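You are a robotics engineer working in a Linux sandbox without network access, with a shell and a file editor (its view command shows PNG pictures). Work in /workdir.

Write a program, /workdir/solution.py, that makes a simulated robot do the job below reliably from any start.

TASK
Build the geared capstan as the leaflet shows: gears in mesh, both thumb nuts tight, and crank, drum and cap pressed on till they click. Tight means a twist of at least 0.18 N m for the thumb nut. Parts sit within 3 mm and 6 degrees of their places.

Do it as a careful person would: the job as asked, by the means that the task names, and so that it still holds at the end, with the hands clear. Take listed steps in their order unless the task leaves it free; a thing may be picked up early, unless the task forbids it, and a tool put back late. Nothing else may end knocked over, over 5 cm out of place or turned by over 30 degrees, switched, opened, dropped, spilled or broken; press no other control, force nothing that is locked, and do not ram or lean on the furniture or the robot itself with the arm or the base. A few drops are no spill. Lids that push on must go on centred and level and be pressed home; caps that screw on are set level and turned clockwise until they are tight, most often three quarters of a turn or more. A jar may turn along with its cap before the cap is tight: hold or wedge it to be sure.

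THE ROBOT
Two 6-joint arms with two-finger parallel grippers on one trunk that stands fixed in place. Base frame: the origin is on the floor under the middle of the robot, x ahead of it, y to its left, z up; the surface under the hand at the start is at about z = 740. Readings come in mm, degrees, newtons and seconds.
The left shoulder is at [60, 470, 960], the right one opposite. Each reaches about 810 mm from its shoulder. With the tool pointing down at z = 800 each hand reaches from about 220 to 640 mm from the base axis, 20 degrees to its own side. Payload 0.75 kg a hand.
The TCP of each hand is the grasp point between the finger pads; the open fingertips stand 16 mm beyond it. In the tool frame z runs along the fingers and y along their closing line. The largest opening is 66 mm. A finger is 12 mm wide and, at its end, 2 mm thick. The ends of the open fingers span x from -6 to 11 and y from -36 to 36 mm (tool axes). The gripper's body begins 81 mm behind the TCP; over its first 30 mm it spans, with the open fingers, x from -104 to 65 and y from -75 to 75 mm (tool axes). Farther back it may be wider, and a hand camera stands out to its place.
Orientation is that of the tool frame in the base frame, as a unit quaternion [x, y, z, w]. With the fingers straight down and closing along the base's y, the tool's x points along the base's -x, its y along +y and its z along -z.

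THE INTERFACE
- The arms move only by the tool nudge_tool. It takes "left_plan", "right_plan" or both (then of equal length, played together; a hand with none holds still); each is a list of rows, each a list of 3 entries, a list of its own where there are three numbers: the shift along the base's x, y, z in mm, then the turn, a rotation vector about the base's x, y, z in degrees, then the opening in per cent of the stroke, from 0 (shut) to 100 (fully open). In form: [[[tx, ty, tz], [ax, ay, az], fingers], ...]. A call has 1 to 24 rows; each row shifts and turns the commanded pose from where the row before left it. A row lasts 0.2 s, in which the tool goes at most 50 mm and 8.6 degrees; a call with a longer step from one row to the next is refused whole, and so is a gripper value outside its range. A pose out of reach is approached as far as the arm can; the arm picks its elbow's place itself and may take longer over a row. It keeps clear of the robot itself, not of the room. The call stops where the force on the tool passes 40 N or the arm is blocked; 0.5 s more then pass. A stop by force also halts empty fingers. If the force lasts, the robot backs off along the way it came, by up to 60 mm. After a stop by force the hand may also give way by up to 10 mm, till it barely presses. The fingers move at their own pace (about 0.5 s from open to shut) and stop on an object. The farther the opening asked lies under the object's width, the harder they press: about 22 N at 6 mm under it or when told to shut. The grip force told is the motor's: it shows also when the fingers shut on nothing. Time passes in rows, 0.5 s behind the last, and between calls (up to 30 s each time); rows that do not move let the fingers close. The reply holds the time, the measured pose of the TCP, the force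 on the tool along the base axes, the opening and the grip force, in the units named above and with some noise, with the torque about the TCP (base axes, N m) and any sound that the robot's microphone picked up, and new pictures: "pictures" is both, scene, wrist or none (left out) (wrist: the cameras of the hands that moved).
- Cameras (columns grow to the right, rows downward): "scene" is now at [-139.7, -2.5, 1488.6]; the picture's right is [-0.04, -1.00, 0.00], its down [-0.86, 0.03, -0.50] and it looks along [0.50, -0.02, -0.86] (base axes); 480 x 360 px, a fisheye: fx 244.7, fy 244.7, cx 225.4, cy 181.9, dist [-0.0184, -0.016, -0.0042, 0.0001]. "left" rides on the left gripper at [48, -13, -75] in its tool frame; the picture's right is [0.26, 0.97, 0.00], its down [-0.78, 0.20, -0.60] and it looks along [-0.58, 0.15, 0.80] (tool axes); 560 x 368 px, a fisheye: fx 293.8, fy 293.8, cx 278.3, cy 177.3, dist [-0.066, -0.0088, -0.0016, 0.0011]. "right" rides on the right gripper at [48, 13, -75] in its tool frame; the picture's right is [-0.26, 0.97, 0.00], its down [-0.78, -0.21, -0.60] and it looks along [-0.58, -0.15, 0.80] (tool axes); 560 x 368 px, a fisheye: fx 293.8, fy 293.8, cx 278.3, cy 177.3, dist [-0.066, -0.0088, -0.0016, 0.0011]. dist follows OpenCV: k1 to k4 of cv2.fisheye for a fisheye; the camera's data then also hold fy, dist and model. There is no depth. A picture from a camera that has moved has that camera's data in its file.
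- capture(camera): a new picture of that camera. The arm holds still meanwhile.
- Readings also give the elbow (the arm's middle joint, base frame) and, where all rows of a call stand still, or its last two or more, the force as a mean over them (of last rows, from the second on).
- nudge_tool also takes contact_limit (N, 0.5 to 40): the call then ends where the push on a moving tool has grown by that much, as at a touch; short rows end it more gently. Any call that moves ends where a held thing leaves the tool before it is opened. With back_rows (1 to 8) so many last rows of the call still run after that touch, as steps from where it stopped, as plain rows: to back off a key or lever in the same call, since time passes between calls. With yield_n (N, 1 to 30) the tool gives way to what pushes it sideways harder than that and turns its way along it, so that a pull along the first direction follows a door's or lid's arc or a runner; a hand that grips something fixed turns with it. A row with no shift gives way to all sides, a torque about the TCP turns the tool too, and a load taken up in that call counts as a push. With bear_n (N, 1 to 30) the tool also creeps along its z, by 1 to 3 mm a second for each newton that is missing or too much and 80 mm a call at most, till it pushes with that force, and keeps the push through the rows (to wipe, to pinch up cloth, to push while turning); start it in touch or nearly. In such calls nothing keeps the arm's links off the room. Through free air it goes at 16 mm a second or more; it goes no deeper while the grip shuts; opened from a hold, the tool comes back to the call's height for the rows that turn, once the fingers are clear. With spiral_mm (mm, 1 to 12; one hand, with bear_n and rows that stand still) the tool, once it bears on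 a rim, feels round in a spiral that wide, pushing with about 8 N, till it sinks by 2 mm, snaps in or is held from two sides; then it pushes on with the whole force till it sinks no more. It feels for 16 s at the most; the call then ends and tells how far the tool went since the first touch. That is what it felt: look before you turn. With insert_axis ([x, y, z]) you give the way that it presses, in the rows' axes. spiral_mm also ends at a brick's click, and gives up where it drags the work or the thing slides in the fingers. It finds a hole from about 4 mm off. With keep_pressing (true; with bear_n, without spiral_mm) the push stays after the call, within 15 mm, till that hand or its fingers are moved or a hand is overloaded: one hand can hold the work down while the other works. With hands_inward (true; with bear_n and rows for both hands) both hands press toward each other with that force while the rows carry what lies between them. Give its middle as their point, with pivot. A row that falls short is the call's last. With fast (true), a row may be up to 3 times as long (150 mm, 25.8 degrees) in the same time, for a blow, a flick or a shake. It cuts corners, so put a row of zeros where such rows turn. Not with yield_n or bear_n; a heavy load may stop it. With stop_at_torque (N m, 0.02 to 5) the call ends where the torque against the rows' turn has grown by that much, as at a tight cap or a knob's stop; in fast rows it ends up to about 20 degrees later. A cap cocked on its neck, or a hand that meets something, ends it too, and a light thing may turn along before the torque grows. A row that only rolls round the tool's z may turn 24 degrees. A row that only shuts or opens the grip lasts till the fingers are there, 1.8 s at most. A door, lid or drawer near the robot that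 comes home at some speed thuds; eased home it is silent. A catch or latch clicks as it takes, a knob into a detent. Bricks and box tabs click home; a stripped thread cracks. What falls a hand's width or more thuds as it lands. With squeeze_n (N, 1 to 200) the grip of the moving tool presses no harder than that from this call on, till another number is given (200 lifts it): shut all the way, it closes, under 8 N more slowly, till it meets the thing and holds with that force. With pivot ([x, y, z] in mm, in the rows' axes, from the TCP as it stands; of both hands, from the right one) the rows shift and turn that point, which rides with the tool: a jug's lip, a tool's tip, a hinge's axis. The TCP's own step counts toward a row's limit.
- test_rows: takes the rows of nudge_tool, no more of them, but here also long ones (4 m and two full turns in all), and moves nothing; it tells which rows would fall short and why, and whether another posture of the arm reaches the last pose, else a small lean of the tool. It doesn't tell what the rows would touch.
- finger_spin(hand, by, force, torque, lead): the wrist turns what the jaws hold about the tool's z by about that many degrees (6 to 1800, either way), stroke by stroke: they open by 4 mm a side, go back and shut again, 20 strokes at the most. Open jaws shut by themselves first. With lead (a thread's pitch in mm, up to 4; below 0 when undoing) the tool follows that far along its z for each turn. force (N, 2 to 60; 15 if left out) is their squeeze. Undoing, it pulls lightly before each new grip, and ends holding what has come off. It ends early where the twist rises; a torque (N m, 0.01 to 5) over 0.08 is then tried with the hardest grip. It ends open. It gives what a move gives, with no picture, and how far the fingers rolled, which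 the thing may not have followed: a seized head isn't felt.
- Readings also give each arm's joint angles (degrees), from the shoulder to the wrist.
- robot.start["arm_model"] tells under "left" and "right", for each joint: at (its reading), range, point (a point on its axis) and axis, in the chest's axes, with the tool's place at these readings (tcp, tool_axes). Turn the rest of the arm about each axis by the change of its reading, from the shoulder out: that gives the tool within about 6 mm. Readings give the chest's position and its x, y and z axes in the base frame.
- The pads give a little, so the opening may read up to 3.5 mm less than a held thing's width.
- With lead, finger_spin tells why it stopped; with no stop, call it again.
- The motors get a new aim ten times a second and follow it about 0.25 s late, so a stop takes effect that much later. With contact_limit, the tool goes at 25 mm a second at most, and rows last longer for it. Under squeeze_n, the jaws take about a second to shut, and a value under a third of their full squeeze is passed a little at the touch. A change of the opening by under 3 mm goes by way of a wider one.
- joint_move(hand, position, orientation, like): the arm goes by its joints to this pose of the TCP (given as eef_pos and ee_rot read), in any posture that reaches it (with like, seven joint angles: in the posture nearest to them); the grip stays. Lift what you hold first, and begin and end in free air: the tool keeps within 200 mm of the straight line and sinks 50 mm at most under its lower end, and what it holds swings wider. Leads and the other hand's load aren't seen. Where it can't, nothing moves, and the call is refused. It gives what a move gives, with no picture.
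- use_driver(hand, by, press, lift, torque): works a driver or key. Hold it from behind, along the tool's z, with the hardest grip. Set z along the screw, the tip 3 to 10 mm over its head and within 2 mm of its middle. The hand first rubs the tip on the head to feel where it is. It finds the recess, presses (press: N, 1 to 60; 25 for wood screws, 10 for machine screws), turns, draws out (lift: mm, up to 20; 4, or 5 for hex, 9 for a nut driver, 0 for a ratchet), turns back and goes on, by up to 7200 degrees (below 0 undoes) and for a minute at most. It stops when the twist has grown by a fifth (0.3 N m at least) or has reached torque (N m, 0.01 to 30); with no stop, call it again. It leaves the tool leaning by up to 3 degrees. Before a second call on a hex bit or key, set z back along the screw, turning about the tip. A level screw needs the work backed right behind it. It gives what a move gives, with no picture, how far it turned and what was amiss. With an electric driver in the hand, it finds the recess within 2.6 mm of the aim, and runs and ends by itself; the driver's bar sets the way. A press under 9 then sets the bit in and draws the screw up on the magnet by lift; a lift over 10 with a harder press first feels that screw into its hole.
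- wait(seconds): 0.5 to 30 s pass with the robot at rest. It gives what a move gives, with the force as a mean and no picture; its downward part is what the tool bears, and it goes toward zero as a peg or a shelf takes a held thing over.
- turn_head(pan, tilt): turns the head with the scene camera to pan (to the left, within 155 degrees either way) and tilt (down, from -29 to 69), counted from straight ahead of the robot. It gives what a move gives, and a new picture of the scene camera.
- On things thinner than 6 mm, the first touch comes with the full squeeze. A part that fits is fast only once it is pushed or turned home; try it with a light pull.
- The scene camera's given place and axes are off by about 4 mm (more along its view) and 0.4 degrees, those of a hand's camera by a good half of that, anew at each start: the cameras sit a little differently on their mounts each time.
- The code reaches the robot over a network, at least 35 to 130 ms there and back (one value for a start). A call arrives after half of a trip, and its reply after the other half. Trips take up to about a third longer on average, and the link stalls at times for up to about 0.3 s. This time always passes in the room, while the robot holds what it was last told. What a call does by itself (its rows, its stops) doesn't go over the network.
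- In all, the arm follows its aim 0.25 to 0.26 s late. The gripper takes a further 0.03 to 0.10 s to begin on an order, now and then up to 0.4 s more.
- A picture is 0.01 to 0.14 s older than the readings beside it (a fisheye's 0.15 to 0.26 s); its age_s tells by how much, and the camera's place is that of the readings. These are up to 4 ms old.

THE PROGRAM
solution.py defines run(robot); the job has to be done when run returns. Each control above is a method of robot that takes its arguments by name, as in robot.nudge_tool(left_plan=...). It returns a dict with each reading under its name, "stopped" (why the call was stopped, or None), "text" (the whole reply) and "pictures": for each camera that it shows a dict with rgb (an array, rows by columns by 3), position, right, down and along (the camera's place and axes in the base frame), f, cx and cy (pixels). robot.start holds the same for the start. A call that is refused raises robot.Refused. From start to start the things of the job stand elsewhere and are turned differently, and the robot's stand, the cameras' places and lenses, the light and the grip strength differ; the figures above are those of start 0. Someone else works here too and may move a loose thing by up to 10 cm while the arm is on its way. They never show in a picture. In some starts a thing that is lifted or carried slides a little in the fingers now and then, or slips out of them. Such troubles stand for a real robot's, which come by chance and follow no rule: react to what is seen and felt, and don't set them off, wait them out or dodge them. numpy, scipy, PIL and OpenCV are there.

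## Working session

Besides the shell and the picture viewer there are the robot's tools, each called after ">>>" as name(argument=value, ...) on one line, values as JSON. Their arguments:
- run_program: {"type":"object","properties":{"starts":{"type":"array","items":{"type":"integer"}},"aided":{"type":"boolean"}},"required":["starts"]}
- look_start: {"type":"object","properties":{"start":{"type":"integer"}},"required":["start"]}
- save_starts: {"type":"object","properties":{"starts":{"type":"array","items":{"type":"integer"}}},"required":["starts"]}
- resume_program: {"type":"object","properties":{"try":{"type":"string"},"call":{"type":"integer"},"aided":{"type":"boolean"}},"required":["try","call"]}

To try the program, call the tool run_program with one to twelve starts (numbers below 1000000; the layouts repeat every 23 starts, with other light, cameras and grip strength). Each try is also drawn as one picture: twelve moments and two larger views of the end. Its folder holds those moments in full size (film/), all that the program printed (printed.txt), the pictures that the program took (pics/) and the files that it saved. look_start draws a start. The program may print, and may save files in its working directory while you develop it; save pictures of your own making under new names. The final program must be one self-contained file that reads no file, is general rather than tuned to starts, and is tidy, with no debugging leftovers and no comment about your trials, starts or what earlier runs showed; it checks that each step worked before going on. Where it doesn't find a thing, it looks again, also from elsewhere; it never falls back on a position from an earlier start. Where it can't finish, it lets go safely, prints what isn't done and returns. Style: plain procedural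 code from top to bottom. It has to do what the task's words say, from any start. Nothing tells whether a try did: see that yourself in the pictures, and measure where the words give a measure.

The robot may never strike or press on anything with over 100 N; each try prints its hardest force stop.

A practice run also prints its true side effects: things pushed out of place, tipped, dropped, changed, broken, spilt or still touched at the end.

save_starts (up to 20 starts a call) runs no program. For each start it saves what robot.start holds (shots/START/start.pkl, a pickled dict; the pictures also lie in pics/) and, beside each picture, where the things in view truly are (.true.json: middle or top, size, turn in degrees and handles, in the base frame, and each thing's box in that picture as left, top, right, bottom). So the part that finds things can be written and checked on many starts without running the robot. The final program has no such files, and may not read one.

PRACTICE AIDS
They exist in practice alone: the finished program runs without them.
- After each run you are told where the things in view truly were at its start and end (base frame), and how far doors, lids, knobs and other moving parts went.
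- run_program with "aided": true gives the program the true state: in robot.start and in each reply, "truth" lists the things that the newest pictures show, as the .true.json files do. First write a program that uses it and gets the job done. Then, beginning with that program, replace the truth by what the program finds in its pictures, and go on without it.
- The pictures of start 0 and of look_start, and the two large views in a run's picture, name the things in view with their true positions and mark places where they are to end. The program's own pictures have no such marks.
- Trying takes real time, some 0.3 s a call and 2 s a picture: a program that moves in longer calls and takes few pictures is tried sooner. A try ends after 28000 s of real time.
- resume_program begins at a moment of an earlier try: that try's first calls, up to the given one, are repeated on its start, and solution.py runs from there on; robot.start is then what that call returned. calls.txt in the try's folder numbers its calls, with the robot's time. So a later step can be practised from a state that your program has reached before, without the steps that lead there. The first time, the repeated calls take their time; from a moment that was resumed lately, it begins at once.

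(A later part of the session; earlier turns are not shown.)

```bash
cd /workdir; cat src/50_calibrate.py src/60_measure.py src/65_survey.py
```

```text
# ---------------------------------------------------------------- calibration

PLATE_CONTRAST = np.array([1, 0, -0.4])
# Views of the plate: the hand's yaw, lean ahead and lean aside, and the camera's height.
PLATE_VIEWS = [(0, 0, 0, 270), (45, 10, 12, 230), (0, 25, 0, 190), (-45, 10, -12, 230),
               (-70, 0, 0, 200), (-20, 0, 0, 190), (30, 0, 0, 190)]


def look(job, arm):
    reply = play(job, arm, [row(arm)], pictures="wrist")
    return hand_view(arm, reply["pictures"][arm.name])


def spread(shift, rotation):
    return np.diag(np.r_[np.broadcast_to(shift, 3), np.broadcast_to(rotation, 3) * DEG] ** 2)


def camera_doubt(view, frame, shift, rotation):
    """The covariance that doubt about the camera's pose gives to a frame in its picture."""
    lever = np.eye(6)
    lever[:3, 3:] = np.cross(np.eye(3), frame[:3, 3] - view.frame[:3, 3]).T
    return lever @ spread(shift, rotation) @ lever.T


def fit_thing(view, thing, covariance, windows, cover=None, expected=None, contrast=None):
    return fit_edges(view, thing.frame,
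                     lambda frame: outline(view, Record(name=thing.name, frame=frame), cover),
                     thing.frame if expected is None else expected,
                     covariance, windows, view.blind, contrast)


def calibrate_mount(view):
    """Finds where the camera sits on its hand, from the open fingers in its picture."""
    arm, edges = view.arm, finger_outline(view.gap)
    tool = true_tool(arm, view.joints)
    fit = fit_edges(view, tool, lambda _: edges, tool, spread(3, 0.3), (14, 8, 4, 2), view.rim,
                    np.full(3, 0.6))
    if fit.found > 0.8:
        arm.mounts.append(step_between(arm.mount_as_built, inverse(fit.frame) @ view.frame))
        arm.mount = nudged(arm.mount_as_built, np.median(arm.mounts, axis=0))
        view.frame = tool @ arm.mount
        mask_fingers(view)


def fit_plate_from_afar(view, plate):
    """Fits the plate to a picture whose camera may be far from where it is thought to be."""
    doubt = camera_doubt(view, plate.frame, 12, 4)
    layers, fits = edge_layers(view, 3), []
    for rise in (0, 18, -18):
        guess = Record(name=plate.name, frame=raised(plate.frame, rise))
        guess.frame = search(view, guess, layers, 64, 4, np.arange(-12, 13, 3) * DEG)[1]
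        guess.frame = fit_thing(view, guess, doubt, (30, 20, 12, 6, 3), expected=plate.frame,
                                contrast=PLATE_CONTRAST).frame
        fits.append(fit_thing(view, guess, doubt, (2, 1.5), expected=plate.frame))
        if fits[-1].found > 0.8:
            break
    return max(fits, key=lambda fit: fit.found)


def solve_errors(job, sightings, first_guess):
    """Sets the arms' errors and the plate's place so that all sightings agree."""
    def misses(unknowns):
        job.plate.frame = on_table(*unknowns[:3])
        rows = [(unknowns[:3] - first_guess) / [6, 6, 1.5 * DEG]]
        for arm, error in zip(job.arms, unknowns[3:].reshape(2, -1)):
            arm.error = error
            rows.append((error - ERROR_MEAN) / ERROR_SPREAD)
        for view, seen, weights in sightings:
            plate = true_tool(view.arm, view.joints) @ view.arm.mount @ seen
            miss = weights @ step_between(job.plate.frame, plate)
            rows.append(miss / (1 + miss @ miss / 20) ** 0.4)
        return np.concatenate(rows)

    start = np.r_[job.plate.frame[:2, 3], yaw_of(job.plate.frame),
                  np.ravel([arm.error for arm in job.arms])]
    misses(least_squares(misses, start, x_scale=np.r_[6, 6, DEG, ERROR_SPREAD, ERROR_SPREAD],
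                         ftol=1e-4).x)


def viewpoint(arm, target, yaw, ahead, aside, height):
    """A tool pose that shows the target just below the fingertips, leaning as far as need be."""
    bearing = np.arctan2(*(target - arm.shoulder)[1::-1])
    for lean in np.arange(ahead, 60 * DEG, 4 * DEG):
        axes = turn(bearing * UP) @ turn(aside * X_AXIS - lean * Y_AXIS) @ tool_axes(yaw)
        sight = axes @ [-0.33, 0.08 * arm.side, 0.94]
        tool = pose(target + sight * height / sight[2] - axes @ arm.mount[:3, 3], axes)
        if sight[2] < -0.4 and reaches(arm, tool, 35 * DEG):
            return tool
    return None


def calibrate(job):
    """Works out each arm's errors from pictures of the plate taken in different postures."""
    sightings, first_guess = [], np.r_[job.plate.frame[:2, 3], yaw_of(job.plate.frame)]
    for arm in job.arms:
        count = 0
        for yaw, ahead, aside, height in PLATE_VIEWS + PLATE_VIEWS[::-1]:
            goal = viewpoint(arm, job.plate.frame[:3, 3], arm.side * yaw * DEG, ahead * DEG,
                             arm.side * aside * DEG, height + 30 * (count == 0))
            if goal is None or count == len(PLATE_VIEWS):
                continue
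            travel(job, arm, goal)
            view = look(job, arm)
            calibrate_mount(view)
            arm.sample = view
            fit = fit_plate_from_afar(view, job.plate)
            job.note("cal", arm.name, yaw, ahead, aside, "found", fit.found, fit.extent, "miss", step_between(job.plate.frame, fit.frame) / np.r_[1, 1, 1, DEG, DEG, DEG])
            if fit.found > 0.6 and fit.extent > 250:
                doubt = (np.linalg.inv(fit.evidence + np.linalg.inv(spread(30, 10))) * 2
                         + camera_doubt(view, fit.frame, 0.4, 0.12))
                sightings.append((view, inverse(view.frame) @ fit.frame,
                                  np.linalg.cholesky(np.linalg.inv(doubt)).T))
                solve_errors(job, sightings, first_guess)
                count += 1
        if count < 3:
            raise Trouble(f"the {arm.name} hand's camera does not find the bedplate")
        park(job, arm)
    for view, _, _ in sightings:
        view.frame = true_tool(view.arm, view.joints) @ view.arm.mount
    return [view for view, _, _ in sightings]


# ---------------------------------------------------------------- measuring things

# For things that are not round: the range of turns to search through, and the step, in degrees.
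TURNS = {"pinion": (30, 3), "blue gear": (30, 2.5), "yellow gear": (30, 2.5),
         "output gear": (15, 2.5), "crank": (360, 12), "bridge bar": (13.5, 1.5)}
COLOURS = {"short spacer": [PALE], "long spacer": [PALE], "pinion": [ORANGE], "blue gear": [BLUE],
           "yellow gear": [YELLOW], "output gear": [GREEN], "pillar": [DARK], "bridge bar": [PALE],
           "thumb nut": [YELLOW], "crank": [DARK, RED], "drum": [RED], "cap": [PALE, DARK]}


def placed(job):
    return [thing for thing in job.things if thing.frame is not None]


def fixtures(job):
    """The leaflet, the plate and what is built on it."""
    return [job.leaflet, job.plate] + [part for part in job.parts if part.seat is not None]


def sort_colours(job, view):
    hidden = view.blind | grown(height_map(view, fixtures(job)) > 0, 3)
    view.colours = colours_of(view, ~hidden & pick(job.table, cells_of(rays_on_table(view))))
    view.unsure = grown(hidden, 10)
    return view


def inspect(job, arm):
    return sort_colours(job, look(job, arm))


def turns_of(thing):
    period, step = TURNS.get(thing.name, (1, 1))
    return np.arange(-(period // step // 2), period / step / 2) * step * DEG


def cover_for(job, view, thing):
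    """The height map of the other things that may hide some of this one."""
    others = [other for other in job.things if other is not thing and other.frame is not None
              and length(other.frame[:2, 3] - thing.frame[:2, 3]) < 200]
    return height_map(view, others)


def inside_and_around(view, thing):
    inside = height_map(view, [thing]) > 0
    return inside, grown(inside, 7) & ~grown(inside, 2)


def likeness(view, thing):
    """From 0 to 1, how well the thing's colours fill its outline, with bare wood around it."""
    inside, around = (view.colours[mask] for mask in inside_and_around(view, thing))
    share = np.isin(inside, COLOURS[thing.name]).sum() / (np.sum(inside != HIDDEN) + 10)
    bare = 1 - np.sum(around > WOOD) / (np.sum(around != HIDDEN) + 10)
    if thing.name == "cap":  # its flanks mirror the wood
        share = np.interp(share, (0, 0.33, 0.55, 1), (0, 0.9, 0.9, 0.3))
    return share * bare ** 3


def search_by_colour(view, thing, reach):
    """The thing's pose, shifted so that its outline best encloses a patch of its colours."""
    shifts, scores = level_shifts(reach, 1.5), 0
    middle = carry(thing.frame, skin(thing)).mean(axis=0)
    moves = project(view, middle + shifts) - project(view, middle)
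    own = np.isin(view.colours, COLOURS[thing.name]) * 1.0 - (view.colours == WOOD)
    for sign, mask in zip((1, -1), inside_and_around(view, thing)):
        pixels = np.argwhere(mask)[::mask.sum() // 400 + 1, ::-1]
        scores += sign * pick(own, pixels + moves[:, None]).sum(axis=1) / (len(pixels) + 1)
    return nudged(thing.frame, np.r_[shifts[scores.argmax()], 0, 0, 0])


def locate(job, view, thing, reach):
    """Measures a thing that stands upright within reach of where it is thought to be."""
    cover, turns, layers = cover_for(job, view, thing), turns_of(thing), edge_layers(view, 1)

    def starts():
        if reach > 4:
            yield search_by_colour(view, thing, reach)
            yield search(view, thing, edge_layers(view, 2), reach, 2, turns[::2], cover)[1]
        yield search(view, thing, layers, reach, 1, turns[::2], cover)[1]

    fits = []
    for frame in starts():
        guess = Record(name=thing.name, frame=frame)
        guess.frame = search(view, guess, layers, 3, 1, turns, cover)[1]
        fit = fit_thing(view, guess, spread((4, 4, 0.8), (0.3, 0.3, 4)), (3, 2, 1.5), cover)
        fit.score = fit.found * likeness(view, Record(name=thing.name, frame=fit.frame))
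        fits.append(fit)
        if fit.score > 0.6:
            break
    return max(fits, key=lambda fit: fit.score)


def measure_held(view):
    """Measures how the part sits between the fingers, which centre it along their closing line."""
    arm = view.arm
    part, tool = arm.held, true_tool(arm)
    pads, axes = carry(tool, [1, 0, 10]), np.kron(np.eye(2), tool[:3, :3])
    lever = np.eye(6)
    lever[:3, 3:] = np.cross(np.eye(3), part.frame[:3, 3] - pads).T
    doubt = lever @ axes @ spread((1.5, 0.3, 1.5), (0.7, 3, 4)) @ axes.T @ lever.T
    best = fit_thing(view, part, doubt, (8, 5, 3, 2, 1.5))
    if best.found < 0.55:  # it may have slid or swung
        layers = edge_layers(view, 1)
        for drop, swing in product((0, 5), np.array([0, -10, 10]) * DEG):
            swung = nudged(pose(pads), np.r_[-drop * UP, swing * tool[:3, 1]]) @ pose(-pads)
            guess = Record(name=part.name, frame=swung @ part.frame)
            guess.frame = search(view, guess, layers, 7, 1)[1]
            fit = fit_thing(view, guess, 4 * doubt, (3, 2, 1.5), expected=part.frame)
            if fit.found > best.found + 0.1:
                best = fit
    return best


def put_plate(job, frame):
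    job.plate.frame = frame
    for part in job.parts:
        if part.seat is not None:
            part.frame = frame @ part.seat


def on_plate(job, frame):
    return inverse(job.plate.frame) @ frame


def fit_plate(job, view, slack):
    """Fits the plate, which may have slid by about so many mm, around what is built on it."""
    plate = job.plate
    cover = cover_for(job, view, plate)
    doubt = camera_doubt(view, plate.frame, 1, 0.25) + spread((slack, slack, 0), (0, 0, slack / 3))
    windows = (30, 20, 10, 5) if slack > 5 else (10, 5)
    rough = fit_thing(view, plate, doubt, windows, cover, contrast=PLATE_CONTRAST).frame
    fit = fit_thing(view, Record(name=plate.name, frame=rough), doubt, (2.5, 1.5), cover, plate.frame)
    job.note("plate", fit.found, fit.least_found, fit.extent, step_between(job.plate.frame, fit.frame) / np.r_[1, 1, 1, DEG, DEG, DEG])
    return fit


def measure_plate(job, view):
    """Measures the plate from close by, where the arm's last errors then cancel out."""
    fit = fit_plate(job, view, 1.5)
    if fit.found < 0.6:
        raise Trouble("the bedplate is not where it was")
    put_plate(job, fit.frame)


def measure_on_pin(job, view, part, step):
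    """Fits a part to its pin's line, at its seat or higher up; None if it is not there."""
    cover, layers = cover_for(job, view, part), edge_layers(view, 1)
    for heights in ([step.seat], np.arange(step.seat, step.tip, 2.5)):
        guesses = [Record(name=part.name, frame=job.plate.frame @ pose((0, step.y, height)))
                   for height in heights]
        frame = max((search(view, guess, layers, 1, 1, turns_of(part), cover) for guess in guesses),
                    key=lambda result: result[0])[1]
        expected = on_plate(job, frame)
        expected[:2, 3] = 0, step.y
        fit = fit_thing(view, Record(name=part.name, frame=frame), spread((0.6, 0.6, 3), (0.7, 0.7, 4)),
                        (3, 2, 1.5), cover, job.plate.frame @ expected)
        job.note("on pin", part.name, fit.found, fit.extent, on_plate(job, fit.frame)[:3, 3] - [0, step.y, step.seat])
        if fit.found > 0.45 and fit.extent > 80:
            return on_plate(job, fit.frame)
    return None


# ---------------------------------------------------------------- finding the parts

CLUTTER_LEVELS = 4, 12, 20, 30, 42, 56, 75, 100, 140, 200, 270


def shows(view, spots):
    """Which spots the view has in plain sight, from near and from above."""
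    rays = spots - view.frame[:3, 3]
    return (length(rays) < np.minimum(440, -1.75 * rays[..., 2])) & ~pick(view.unsure,
                                                                         project(view, spots))


def plan_views(job, spots, views):
    """Few poses from which, with the views at hand, each spot is seen from two places."""
    options, columns = [], obstacles(job)
    targets = spots[np.all(np.round(cells_of(spots)) % 12 == 0, axis=1)]
    for arm in job.arms:
        blank = Record(**{**vars(arm.sample), "unsure": grown(arm.sample.blind, 18)})
        points = hand_points(arm, FULL_OPENING)
        for target, yaw in product(targets, np.array([-60, -15, 30]) * arm.side * DEG):
            tool = viewpoint(arm, target, yaw, 0, 0, 250)
            if tool is not None and clearance(carry(tool, points), columns) > 25:
                options.append((arm, tool, shows(seen_from(blank, tool @ arm.mount), spots)))
    wanted, plan = 2 - sum(shows(view, spots) for view in views) + np.zeros(len(spots)), []
    while options:
        gains = [np.maximum(wanted, 0) @ seen * (1 if arm is job.builder else 0.75)
                 for arm, _, seen in options]
        if max(gains) < 8:
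            break
        arm, tool, seen = options[np.argmax(gains)]
        plan.append((arm, tool))
        wanted -= seen
        options = [option for option in options if length(option[1][:3, 3] - tool[:3, 3]) > 60]
    return plan


def look_around(job, region, views):
    """Adds to the views until they cover a region of the table."""
    spots = GRID[::4, ::4][region[::4, ::4]]
    behind = carry(inverse(job.leaflet.frame), spots)
    spots = spots[(behind[:, 0] < -110) | (np.abs(behind[:, 1]) > 230)]
    spots = spots[np.any(np.abs(carry(inverse(job.plate.frame), spots))[:, :2] > [55, 133], axis=1)]
    plan = plan_views(job, spots, views)
    job.note("views", len(spots), [(arm.name, tool[:3, 3].round()) for arm, tool in plan])
    for arm in job.arms[::-1]:
        tools = [tool for user, tool in plan if user is arm]
        while tools:
            make_way(job, arm)
            arm.opening = FULL_OPENING
            here = true_tool(arm)[:3, 3]
            travel(job, arm, tools.pop(np.argmin([length(tool[:3, 3] - here) for tool in tools])))
            views.append(inspect(job, arm))


def weight_of(view, spots):
    return 1 / length(spots - view.frame[:3, 3]) ** 4


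def map_clutter(job, views, region):
    """Notes as clutter what no known thing explains and the views do not see through."""
    unexplained = [np.where(grown(height_map(view, placed(job)) > 0, 5), HIDDEN, view.colours)
                   for view in views]
    standing = region & grown(job.table, -5)
    for level, top in zip(CLUTTER_LEVELS, CLUTTER_LEVELS[1:]):
        spots, votes = GRID[standing] + level * UP, 0
        for view, colours in zip(views, unexplained):
            seen = pick(colours, project(view, spots))
            votes += weight_of(view, spots) * np.select([seen == HIDDEN, seen == WOOD], [0, -2], 1)
        if level == CLUTTER_LEVELS[0]:
            job.clutter[region] = 0
            standing[standing] = votes > 0
        else:
            broad = grown(grown(standing, -7), 10)[standing]
            standing[standing] = (votes > 0) | (votes == 0) & (broad | (level < 42))
        job.clutter[standing] = top


def seeds(views, name):
    """The places on the table at which the views show patches of a part's size and colour."""
    points = skin(Record(name=name))
    height = 0.4 * points[:, 2].max()
    area = 2 * points[:, 0].max() * min(np.ptp(points, axis=0)[1:].max(), 40)
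    found = []
    for view in views:
        for rows, columns in patches(grown(view.colours == COLOURS[name][0], 1), 30):
            spot = at_height(view, [columns.mean(), rows.mean()], TABLE + height)
            size = len(rows) * (length(spot - view.frame[:3, 3]) / view.focal) ** 2 / area
            if 0.25 < size < 4 and shows(view, spot):
                found.append((weight_of(view, spot), spot))
    places = []
    for _, spot in sorted(found, key=lambda seed: -seed[0]):
        if all(length(spot - place) > 12 for place in places):
            places.append(spot)
    return [on_table(*place[:2]) for place in places]


def bar_seed(views):
    votes, weights = 0, 1e-14
    for view in views:
        seen = pick(view.colours, project(view, GRID + 6 * UP))
        weight = weight_of(view, GRID) * (seen != HIDDEN)
        votes, weights = votes + weight * np.where(seen == PALE, 1, -1), weights + weight
    return find_oblong(votes / weights, "bridge bar")[1]


def judge(job, views, name, frame):
    """Fits a part to the nearest views of a place; its score is how well they bear it out."""
    guess = Record(name=name, frame=frame, score=0)
    views = sorted((view for view in views if shows(view, frame[:3, 3])),
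                   key=lambda view: -weight_of(view, frame[:3, 3]))
    fits = [locate(job, view, guess, 12) for view in views[:4]]
    if fits:
        places = np.array([fit.frame[:3, 3] for fit in fits])
        sides = np.array([view.arm.side for view in views[:4]])
        apart = length(places - places[:, None]) / np.where(sides == sides[:, None], 4.5, 11)
        support = [fit.score for fit in fits] / (1 + apart ** 4)
        guess.frame = fits[support.sum(axis=1).argmax()].frame
        guess.score = support.sum(axis=1).max() / (len(fits) + 0.3)
    return guess


def study_fixtures(job, views):
    """Places the leaflet better, and finds the plate's crank end by its yellow dot."""
    steps, dots = [np.zeros(6)], 0
    for view in views:
        guess = Record(name="leaflet", frame=search(view, job.leaflet, edge_layers(view, 3), 48, 4,
                                                    np.arange(-4, 5, 2) * DEG)[1])
        fit = fit_thing(view, guess, spread((5, 5, 0.5), (0.1, 0.1, 2)), (6, 3))
        if fit.found > 0.5 and fit.extent > 200:
            steps.append(step_between(job.leaflet.frame, fit.frame))
        ends = carry(job.plate.frame, [[-35, 80.5, PLATE_TOP], [35, -80.5, PLATE_TOP]])
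        pixels = project(view, ends)
        if not pick(view.blind, pixels).any():
            dots += np.sign(np.diff(tints(pick(view.image, pixels))[:, 2])[0])
    job.leaflet.frame = nudged(job.leaflet.frame, np.median(steps, axis=0))
    job.crank_end = 1 if dots >= 0 else -1
    job.note("dots", dots)


def identify(job, views, region):
    """Gives a place to each loose part that has none or was thought to be in the region."""
    def within(frame):
        return pick(region, cells_of(frame[:3, 3]))

    wanted = [part for part in job.parts
              if part.seat is None and (part.frame is None or within(part.frame))]
    for part in wanted:
        if part.frame is not None:
            part.last_place, part.frame = part.frame[:3, 3], None
    guesses = [judge(job, views, name, frame) for name in sorted({part.name for part in wanted})
               for frame in ([bar_seed(views)] if name == "bridge bar" else seeds(views, name))]
    for guess in sorted(guesses, key=lambda guess: -guess.score):
        part = next((part for part in wanted if part.name == guess.name and part.frame is None), None)
        if part and guess.score > 0.25 and all(
                length(other.frame[:2, 3] - guess.frame[:2, 3]) > 14 for other in placed(job)):
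            part.frame = guess.frame
            job.note("is", part.name, guess.score, part.frame[:2, 3])


def survey(job, middle, radius, views=()):
    """Looks over the table around a place, and finds the parts and the clutter there."""
    region, views = job.table & (length(GRID - middle) < radius), list(views)
    look_around(job, region, views)
    identify(job, views, region)
    map_clutter(job, views + [job.overview], region)


def find(job, part):
    """Looks for a part near the place where it was, and then farther and farther off."""
    for radius in (160, 320, 1000):
        survey(job, job.plate.frame[:3, 3] if part.last_place is None else part.last_place, radius)
        if part.frame is not None:
            return
    raise Trouble(f"the {part.name} is not to be found")
```

```bash
cd /workdir; cat src/70_handling.py src/75_plate.py
```

```text
# ---------------------------------------------------------------- picking up and setting down

# Each part's width at the grip, and the heights of the grip's middle and of the fingertips.
GRIPS = {"short spacer": (15, 7, 2.5), "long spacer": (15, 13, 5), "pillar": (16, 22, 12),
         "pinion": (15.6, 32, 20), "blue gear": (26.6, 16, 11), "yellow gear": (26.6, 16, 11),
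         "output gear": (15.6, 16, 11), "bridge bar": (30, 5.5, 2), "thumb nut": (26, 8, 2.5),
         "crank": (40, 7, 2), "drum": (33.7, 34, 20), "cap": (22, 4, 1.5),
         "stud": (5.7, 45, 36)}
PAD_X = 2.5  # the middle of the finger pads in the tool frame
HOVER = 42.0
MOST_LEAN = 56 * DEG


def opening_for(part):
    return min(GRIPS[part.name][0] + 20, FULL_OPENING)


def grasp_pose(part, yaw, lean):
    _, middle, tips = GRIPS[part.name]
    axes = tool_axes(yaw, lean)
    tool = pose(part.frame[:3, 3] + middle * UP - axes @ [PAD_X, 0, 16 - middle + tips], axes)
    lowest = carry(tool, FINGER[0][:4])[:, 2].min()
    return raised(tool, max(part.frame[2, 3] + tips - lowest, 0))


def grasp_yaws(part):
    """The pads lie along the bar, and on two teeth each of a small gear."""
    if part.name == "bridge bar":
        return yaw_of(part.frame) + np.array([90, 270]) * DEG
    if part.name in ("blue gear", "yellow gear"):
        return yaw_of(part.frame) + np.arange(15, 360, 30) * DEG
    return np.arange(0, 360, 10) * DEG


def above(arm, tool, height=HOVER):
    return drawn_in(arm, tool, tool[2, 3] + height, 0)


def room_for(arm, tool, points, columns):
    """The hand's clearance at a pose and on its way down to it."""
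    if not reaches(arm, tool) or carry(tool, BODY_POINTS)[:, 2].min() < TABLE + 5:
        return -np.inf
    return min(clearance(carry(stop, points), columns)
               for stop in (tool, above(arm, tool, 20), above(arm, tool)))


def strain(arm, tool):
    """A cost for postures that are stretched or twisted."""
    joints = readings_for(arm, tool) / DEG
    return (0.05 * abs(joints[5] + 40 * arm.side) + 0.1 * abs(joints[3])
            + 0.3 * max(0, 45 - joints[2]) + 2 * max(0, joints[1] - 77))


def plan_grasp(job, arm, part, most_lean, near=None):
    """The best grasp in reach: upright if it can be, clear of others, the wrist little rolled."""
    columns, points = obstacles(job, part), hand_points(arm, opening_for(part), holding=False)
    best = np.inf, None
    for lean, yaw in product(np.arange(0, most_lean + 1e-6, 4 * DEG), grasp_yaws(part)):
        if lean / DEG > best[0]:
            break
        tool = grasp_pose(part, yaw, lean)
        room = room_for(arm, tool, points, columns)
        if room > 2:
            cost = lean / DEG + 3 * max(14 - room, 0) + strain(arm, tool)
            if near is not None:
                cost += length(step_between(near, tool)[3:]) / DEG
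            if cost < best[0]:
                best = cost, tool
    return best


def grasp_for(job, arm, part, most_lean=0.0, near=None):
    tool = plan_grasp(job, arm, part, most_lean, near)[1]
    if tool is None:
        raise Trouble(f"the {arm.name} hand has no way to grip the {part.name}")
    return tool


def upright_on_table(frame):
    return on_table(*frame[:2, 3], yaw_of(frame))


def close_on(job, arm, part, tool):
    """Goes down to a grasp, measures the part between the fingers and grips it."""
    move(job, arm, above(arm, tool, 20))
    for _ in range(2):
        move(job, arm, tool, 10)
        settle(job, arm, tool, within=(1.2, 0.8, 1.2))
        fit = locate(job, inspect(job, arm), part, 4)
        shift = fit.frame[:3, 3] - part.frame[:3, 3]
        job.note("at grasp", part.name, fit.found, fit.score, shift, step_between(tool, true_tool(arm)) / np.r_[1, 1, 1, DEG, DEG, DEG])
        tool, part.frame = pose(tool[:3, 3] + shift, tool[:3, :3]), fit.frame
        if length(step_between(tool, true_tool(arm))[:3]) < 3:
            break
    set_opening(job, arm, 0)
    job.note("width", arm.width)
    if abs(arm.width + 1.5 - GRIPS[part.name][0]) > 4:
        raise Trouble(f"the fingers did not close on the {part.name}")
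    arm.held, arm.grip = part, inverse(true_tool(arm)) @ part.frame
    arm.grip[1, 3] -= carry(arm.grip, GRIPS[part.name][1] * UP)[1]


def pick_up(job, arm, part, most_lean=0.0):
    """Measures the part from above, grips it and lifts it."""
    make_way(job, arm)
    arm.opening, tool = opening_for(part), grasp_for(job, arm, part, most_lean)
    for reach in (16, 6, 6):
        travel(job, arm, above(arm, tool))
        fit = locate(job, inspect(job, arm), part, reach)
        job.note("hover", part.name, fit.found, fit.score, step_between(part.frame, fit.frame)[:3])
        if fit.score < 0.2:
            raise lost(part, "is not where it was")
        part.frame = upright_on_table(fit.frame)
        before, tool = tool, grasp_for(job, arm, part, most_lean, tool)
        if length(step_between(before, tool)[:3]) < 6:
            break
    close_on(job, arm, part, tool)
    move(job, arm, above(arm, true_tool(arm), 30), 10)


def let_go(job, arm):
    """Takes the pressure off what the hand grips, opens and rises."""
    arm.held = None
    move(job, arm, true_tool(arm), touching=True)
    set_opening(job, arm, arm.width + 13)
    move(job, arm, above(arm, true_tool(arm)), 12)


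def holding_at(arm, position, heading):
    """The tool pose, looking along heading, that holds its part upright with its foot here."""
    tool = inverse(arm.grip)
    tool = pose(position, turn((heading - heading_of(tool)) * UP)) @ tool
    return tool


def heading_of(tool):
    return np.arctan2(-tool[0, 1], tool[1, 1])


def plan_set_down(job, arm, keep_free):
    """Where to put the held part so that the building arm gets at it as well as may be."""
    part, columns = arm.held, np.vstack([obstacles(job), *keep_free])
    points, radius = hand_points(arm, GRIPS[part.name][0] + 12), length(skin(part)[:, :2]).max()
    spots = GRID[::2, ::2][grown(job.table, -8)[::2, ::2]]
    spots = spots[length((spots - arm.shoulder)[:, :2]) < 730]
    room = np.array([clearance(spot[None], columns, 80) for spot in spots]) - radius
    costs = (0.5 * np.maximum(length((spots - job.builder.shoulder)[:, :2]) - 545, 0)
             + np.maximum(40 - room, 0) + 0.03 * length(spots - part.frame[:3, 3]))
    best = np.inf, None
    for index in sorted(np.flatnonzero(room > 14), key=lambda index: costs[index]):
        if costs[index] > best[0] - 15:
            break
        cost, tool = np.inf, None
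        for heading in np.arange(0, 360, 15) * DEG:
            option = holding_at(arm, spots[index], heading)
            space = room_for(arm, option, points, columns)
            if space > 5 and 3 * max(14 - space, 0) + strain(arm, option) < cost:
                cost, tool = 3 * max(14 - space, 0) + strain(arm, option), option
        if cost + costs[index] < best[0]:
            there = Record(name=part.name, frame=tool @ arm.grip)
            cost += costs[index] + min(plan_grasp(job, job.builder, there, 0)[0], 60)
            if cost < best[0]:
                best = cost, tool
    if best[1] is None:
        raise Trouble(f"there is no free place for the {part.name}")
    return best[1]


def set_down(job, arm, keep_free=()):
    """Stands the held part on the table, away from these columns too."""
    tool = plan_set_down(job, arm, keep_free)
    spot, heading = (tool @ arm.grip)[:3, 3], heading_of(tool)
    travel(job, arm, above(arm, tool, 25))
    check_grip(job, look(job, arm))
    tool = holding_at(arm, spot, heading)
    move(job, arm, raised(tool, 2), 8)
    for press in (1.5, 2.5, 3.5, 5):
        bear(job, arm, raised(tool, -1), press)
        if arm.held.frame[2, 3] < TABLE + 0.8:
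            break
    part = arm.held
    job.note("set down", part.name, part.frame[:3, 3], tilt_of(part.frame) / DEG, press)
    let_go(job, arm)
    part.frame = upright_on_table(part.frame)


def check_grip(job, view):
    arm = view.arm
    fit = measure_held(view)
    grip = inverse(true_tool(arm)) @ fit.frame
    job.note("held", arm.held.name, fit.found, step_between(arm.grip, grip) / np.r_[1, 1, 1, DEG, DEG, DEG])
    arm.grip, arm.held.frame = grip, fit.frame


def bring(job, part):
    """Moves a part, by either arm, until the building arm can grip it from straight above."""
    for _ in range(4):
        if plan_grasp(job, job.builder, part, 0)[0] < 45:
            return
        move_part(job, part)


def move_part(job, part, keep_free=()):
    arm = min(job.arms, key=lambda arm: plan_grasp(job, arm, part, MOST_LEAN)[0]
              - 12 * (arm is job.builder))
    pick_up(job, arm, part, MOST_LEAN)
    set_down(job, arm, keep_free)


def make_way(job, arm):
    for other in job.arms:
        if other is not arm:
            park(job, other)


# ---------------------------------------------------------------- drawing the plate into reach

def find_plate(job):
    """Looks at the plate from above, and from the head as well if it is not where it was."""
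    arm = job.builder
    make_way(job, arm)
    arm.opening = FULL_OPENING
    for yaw in (30, 0, -50):
        goal = viewpoint(arm, job.plate.frame[:3, 3], yaw * DEG, 0, 0, 230)
        if goal is not None:
            travel(job, arm, goal)
            view, before = look(job, arm), job.plate.frame
            for slack in (2, 10, 4):
                fit = fit_plate(job, view, slack)
                put_plate(job, upright_on_table(fit.frame))
                if fit.least_found > 0.65 and slack < 5:
                    return
            put_plate(job, before)
        park(job, arm)
        spot_plate(job)
    raise Trouble("the bedplate is not to be found")


def far_stud(job):
    """The stud that is farther from the builder, turned so that its y points along the plate."""
    ends = [job.plate.frame @ pose(rotation=turn(angle * UP)) @ pose((0, -100, 0)) for angle in (0, np.pi)]
    return Record(name="stud", frame=max(ends, key=lambda end: length(end[:3, 3] - job.builder.shoulder)))


def dragged(stud, shift):
    """About where the plate ends when this stud is pulled by a level shift."""
    frame = stud.frame @ pose((0, 100, 0))
    for _ in range(10):
        aside, along, _ = frame[:3, :3].T @ shift / 10
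        frame = frame @ pose((0.36 * aside, along, 0), turn(aside / 156 * UP))
    return frame


def plan_drag(job):
    """The pull on the far stud that lets the builder stand upright over it; None if it can now."""
    arm, stud = job.builder, far_stud(job)
    excess = length((stud.frame[:3, 3] - arm.shoulder)[:2]) - 572
    if excess < 14:
        return None
    inward = np.arctan2(*(arm.shoulder - stud.frame[:3, 3])[1::-1])
    columns, options = obstacles(job, job.plate), []
    for angle in np.arange(-40, 41, 5) * DEG:
        shift = outward(inward + angle) * min(excess, 62) / np.cos(angle)
        end = dragged(stud, shift)
        moved = step_between(dragged(stud, 0 * shift), end)
        cost = (2 * max(10 - clearance(carry(end, skin(job.plate)), columns), 0) + 0.1 * length(shift)
                + 5 * max(length(moved[:2]) - 40, 0) + 5 * max(abs(moved[5]) / DEG - 22, 0))
        options.append((cost, shift))
    job.note("drag", *min(options, key=lambda option: option[0]))
    return min(options, key=lambda option: option[0])[1]


def clear_way(job, shift):
    """Moves the loose parts that the plate would run into."""
    way = [column for share in (0.5, 1.1) for column in
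           columns_of(Record(name="bedplate", frame=dragged(far_stud(job), share * shift)))]
    for part in job.parts:
        if part.frame is not None and clearance(carry(part.frame, skin(part)), np.array(way)) < 5:
            job.note("in the way", part.name)
            move_part(job, part, way)


def drag_plate(job, shift):
    arm = job.builder
    make_way(job, arm)
    arm.opening = opening_for(far_stud(job))
    travel(job, arm, above(arm, grasp_for(job, arm, far_stud(job), MOST_LEAN)))
    measure_plate(job, look(job, arm))
    stud = far_stud(job)
    tool = grasp_for(job, arm, stud, MOST_LEAN, true_tool(arm))
    move(job, arm, tool, 10)
    settle(job, arm, tool, within=(1.5, 2, 2))
    set_opening(job, arm, 0)
    start = true_tool(arm)
    goal = aim = nudged(start, np.r_[shift, 0, 0, 0])
    for _ in range(6):
        move(job, arm, aim, 6, touching=True)
        miss = step_between(true_tool(arm), goal)[:3]
        job.note("dragging", miss, arm.width)
        if miss @ unit(shift) < 4 and length(miss[:2]) < 9:
            break
        aim = nudged(aim, np.r_[0.8 * miss, 0, 0, 0])
    move(job, arm, true_tool(arm))
    end = dragged(stud, step_between(start, true_tool(arm))[:3] * [1, 1, 0])
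    put_plate(job, end @ inverse(dragged(stud, 0 * shift)) @ job.plate.frame)
    let_go(job, arm)


def draw_plate_near(job):
    """Slides the bare plate by its far stud until the builder reaches all of its pins."""
    for _ in range(4):
        shift = plan_drag(job)
        if shift is None:
            return
        clear_way(job, shift)
        drag_plate(job, shift)
        find_plate(job)
    raise Trouble("the bedplate stays out of reach")
```

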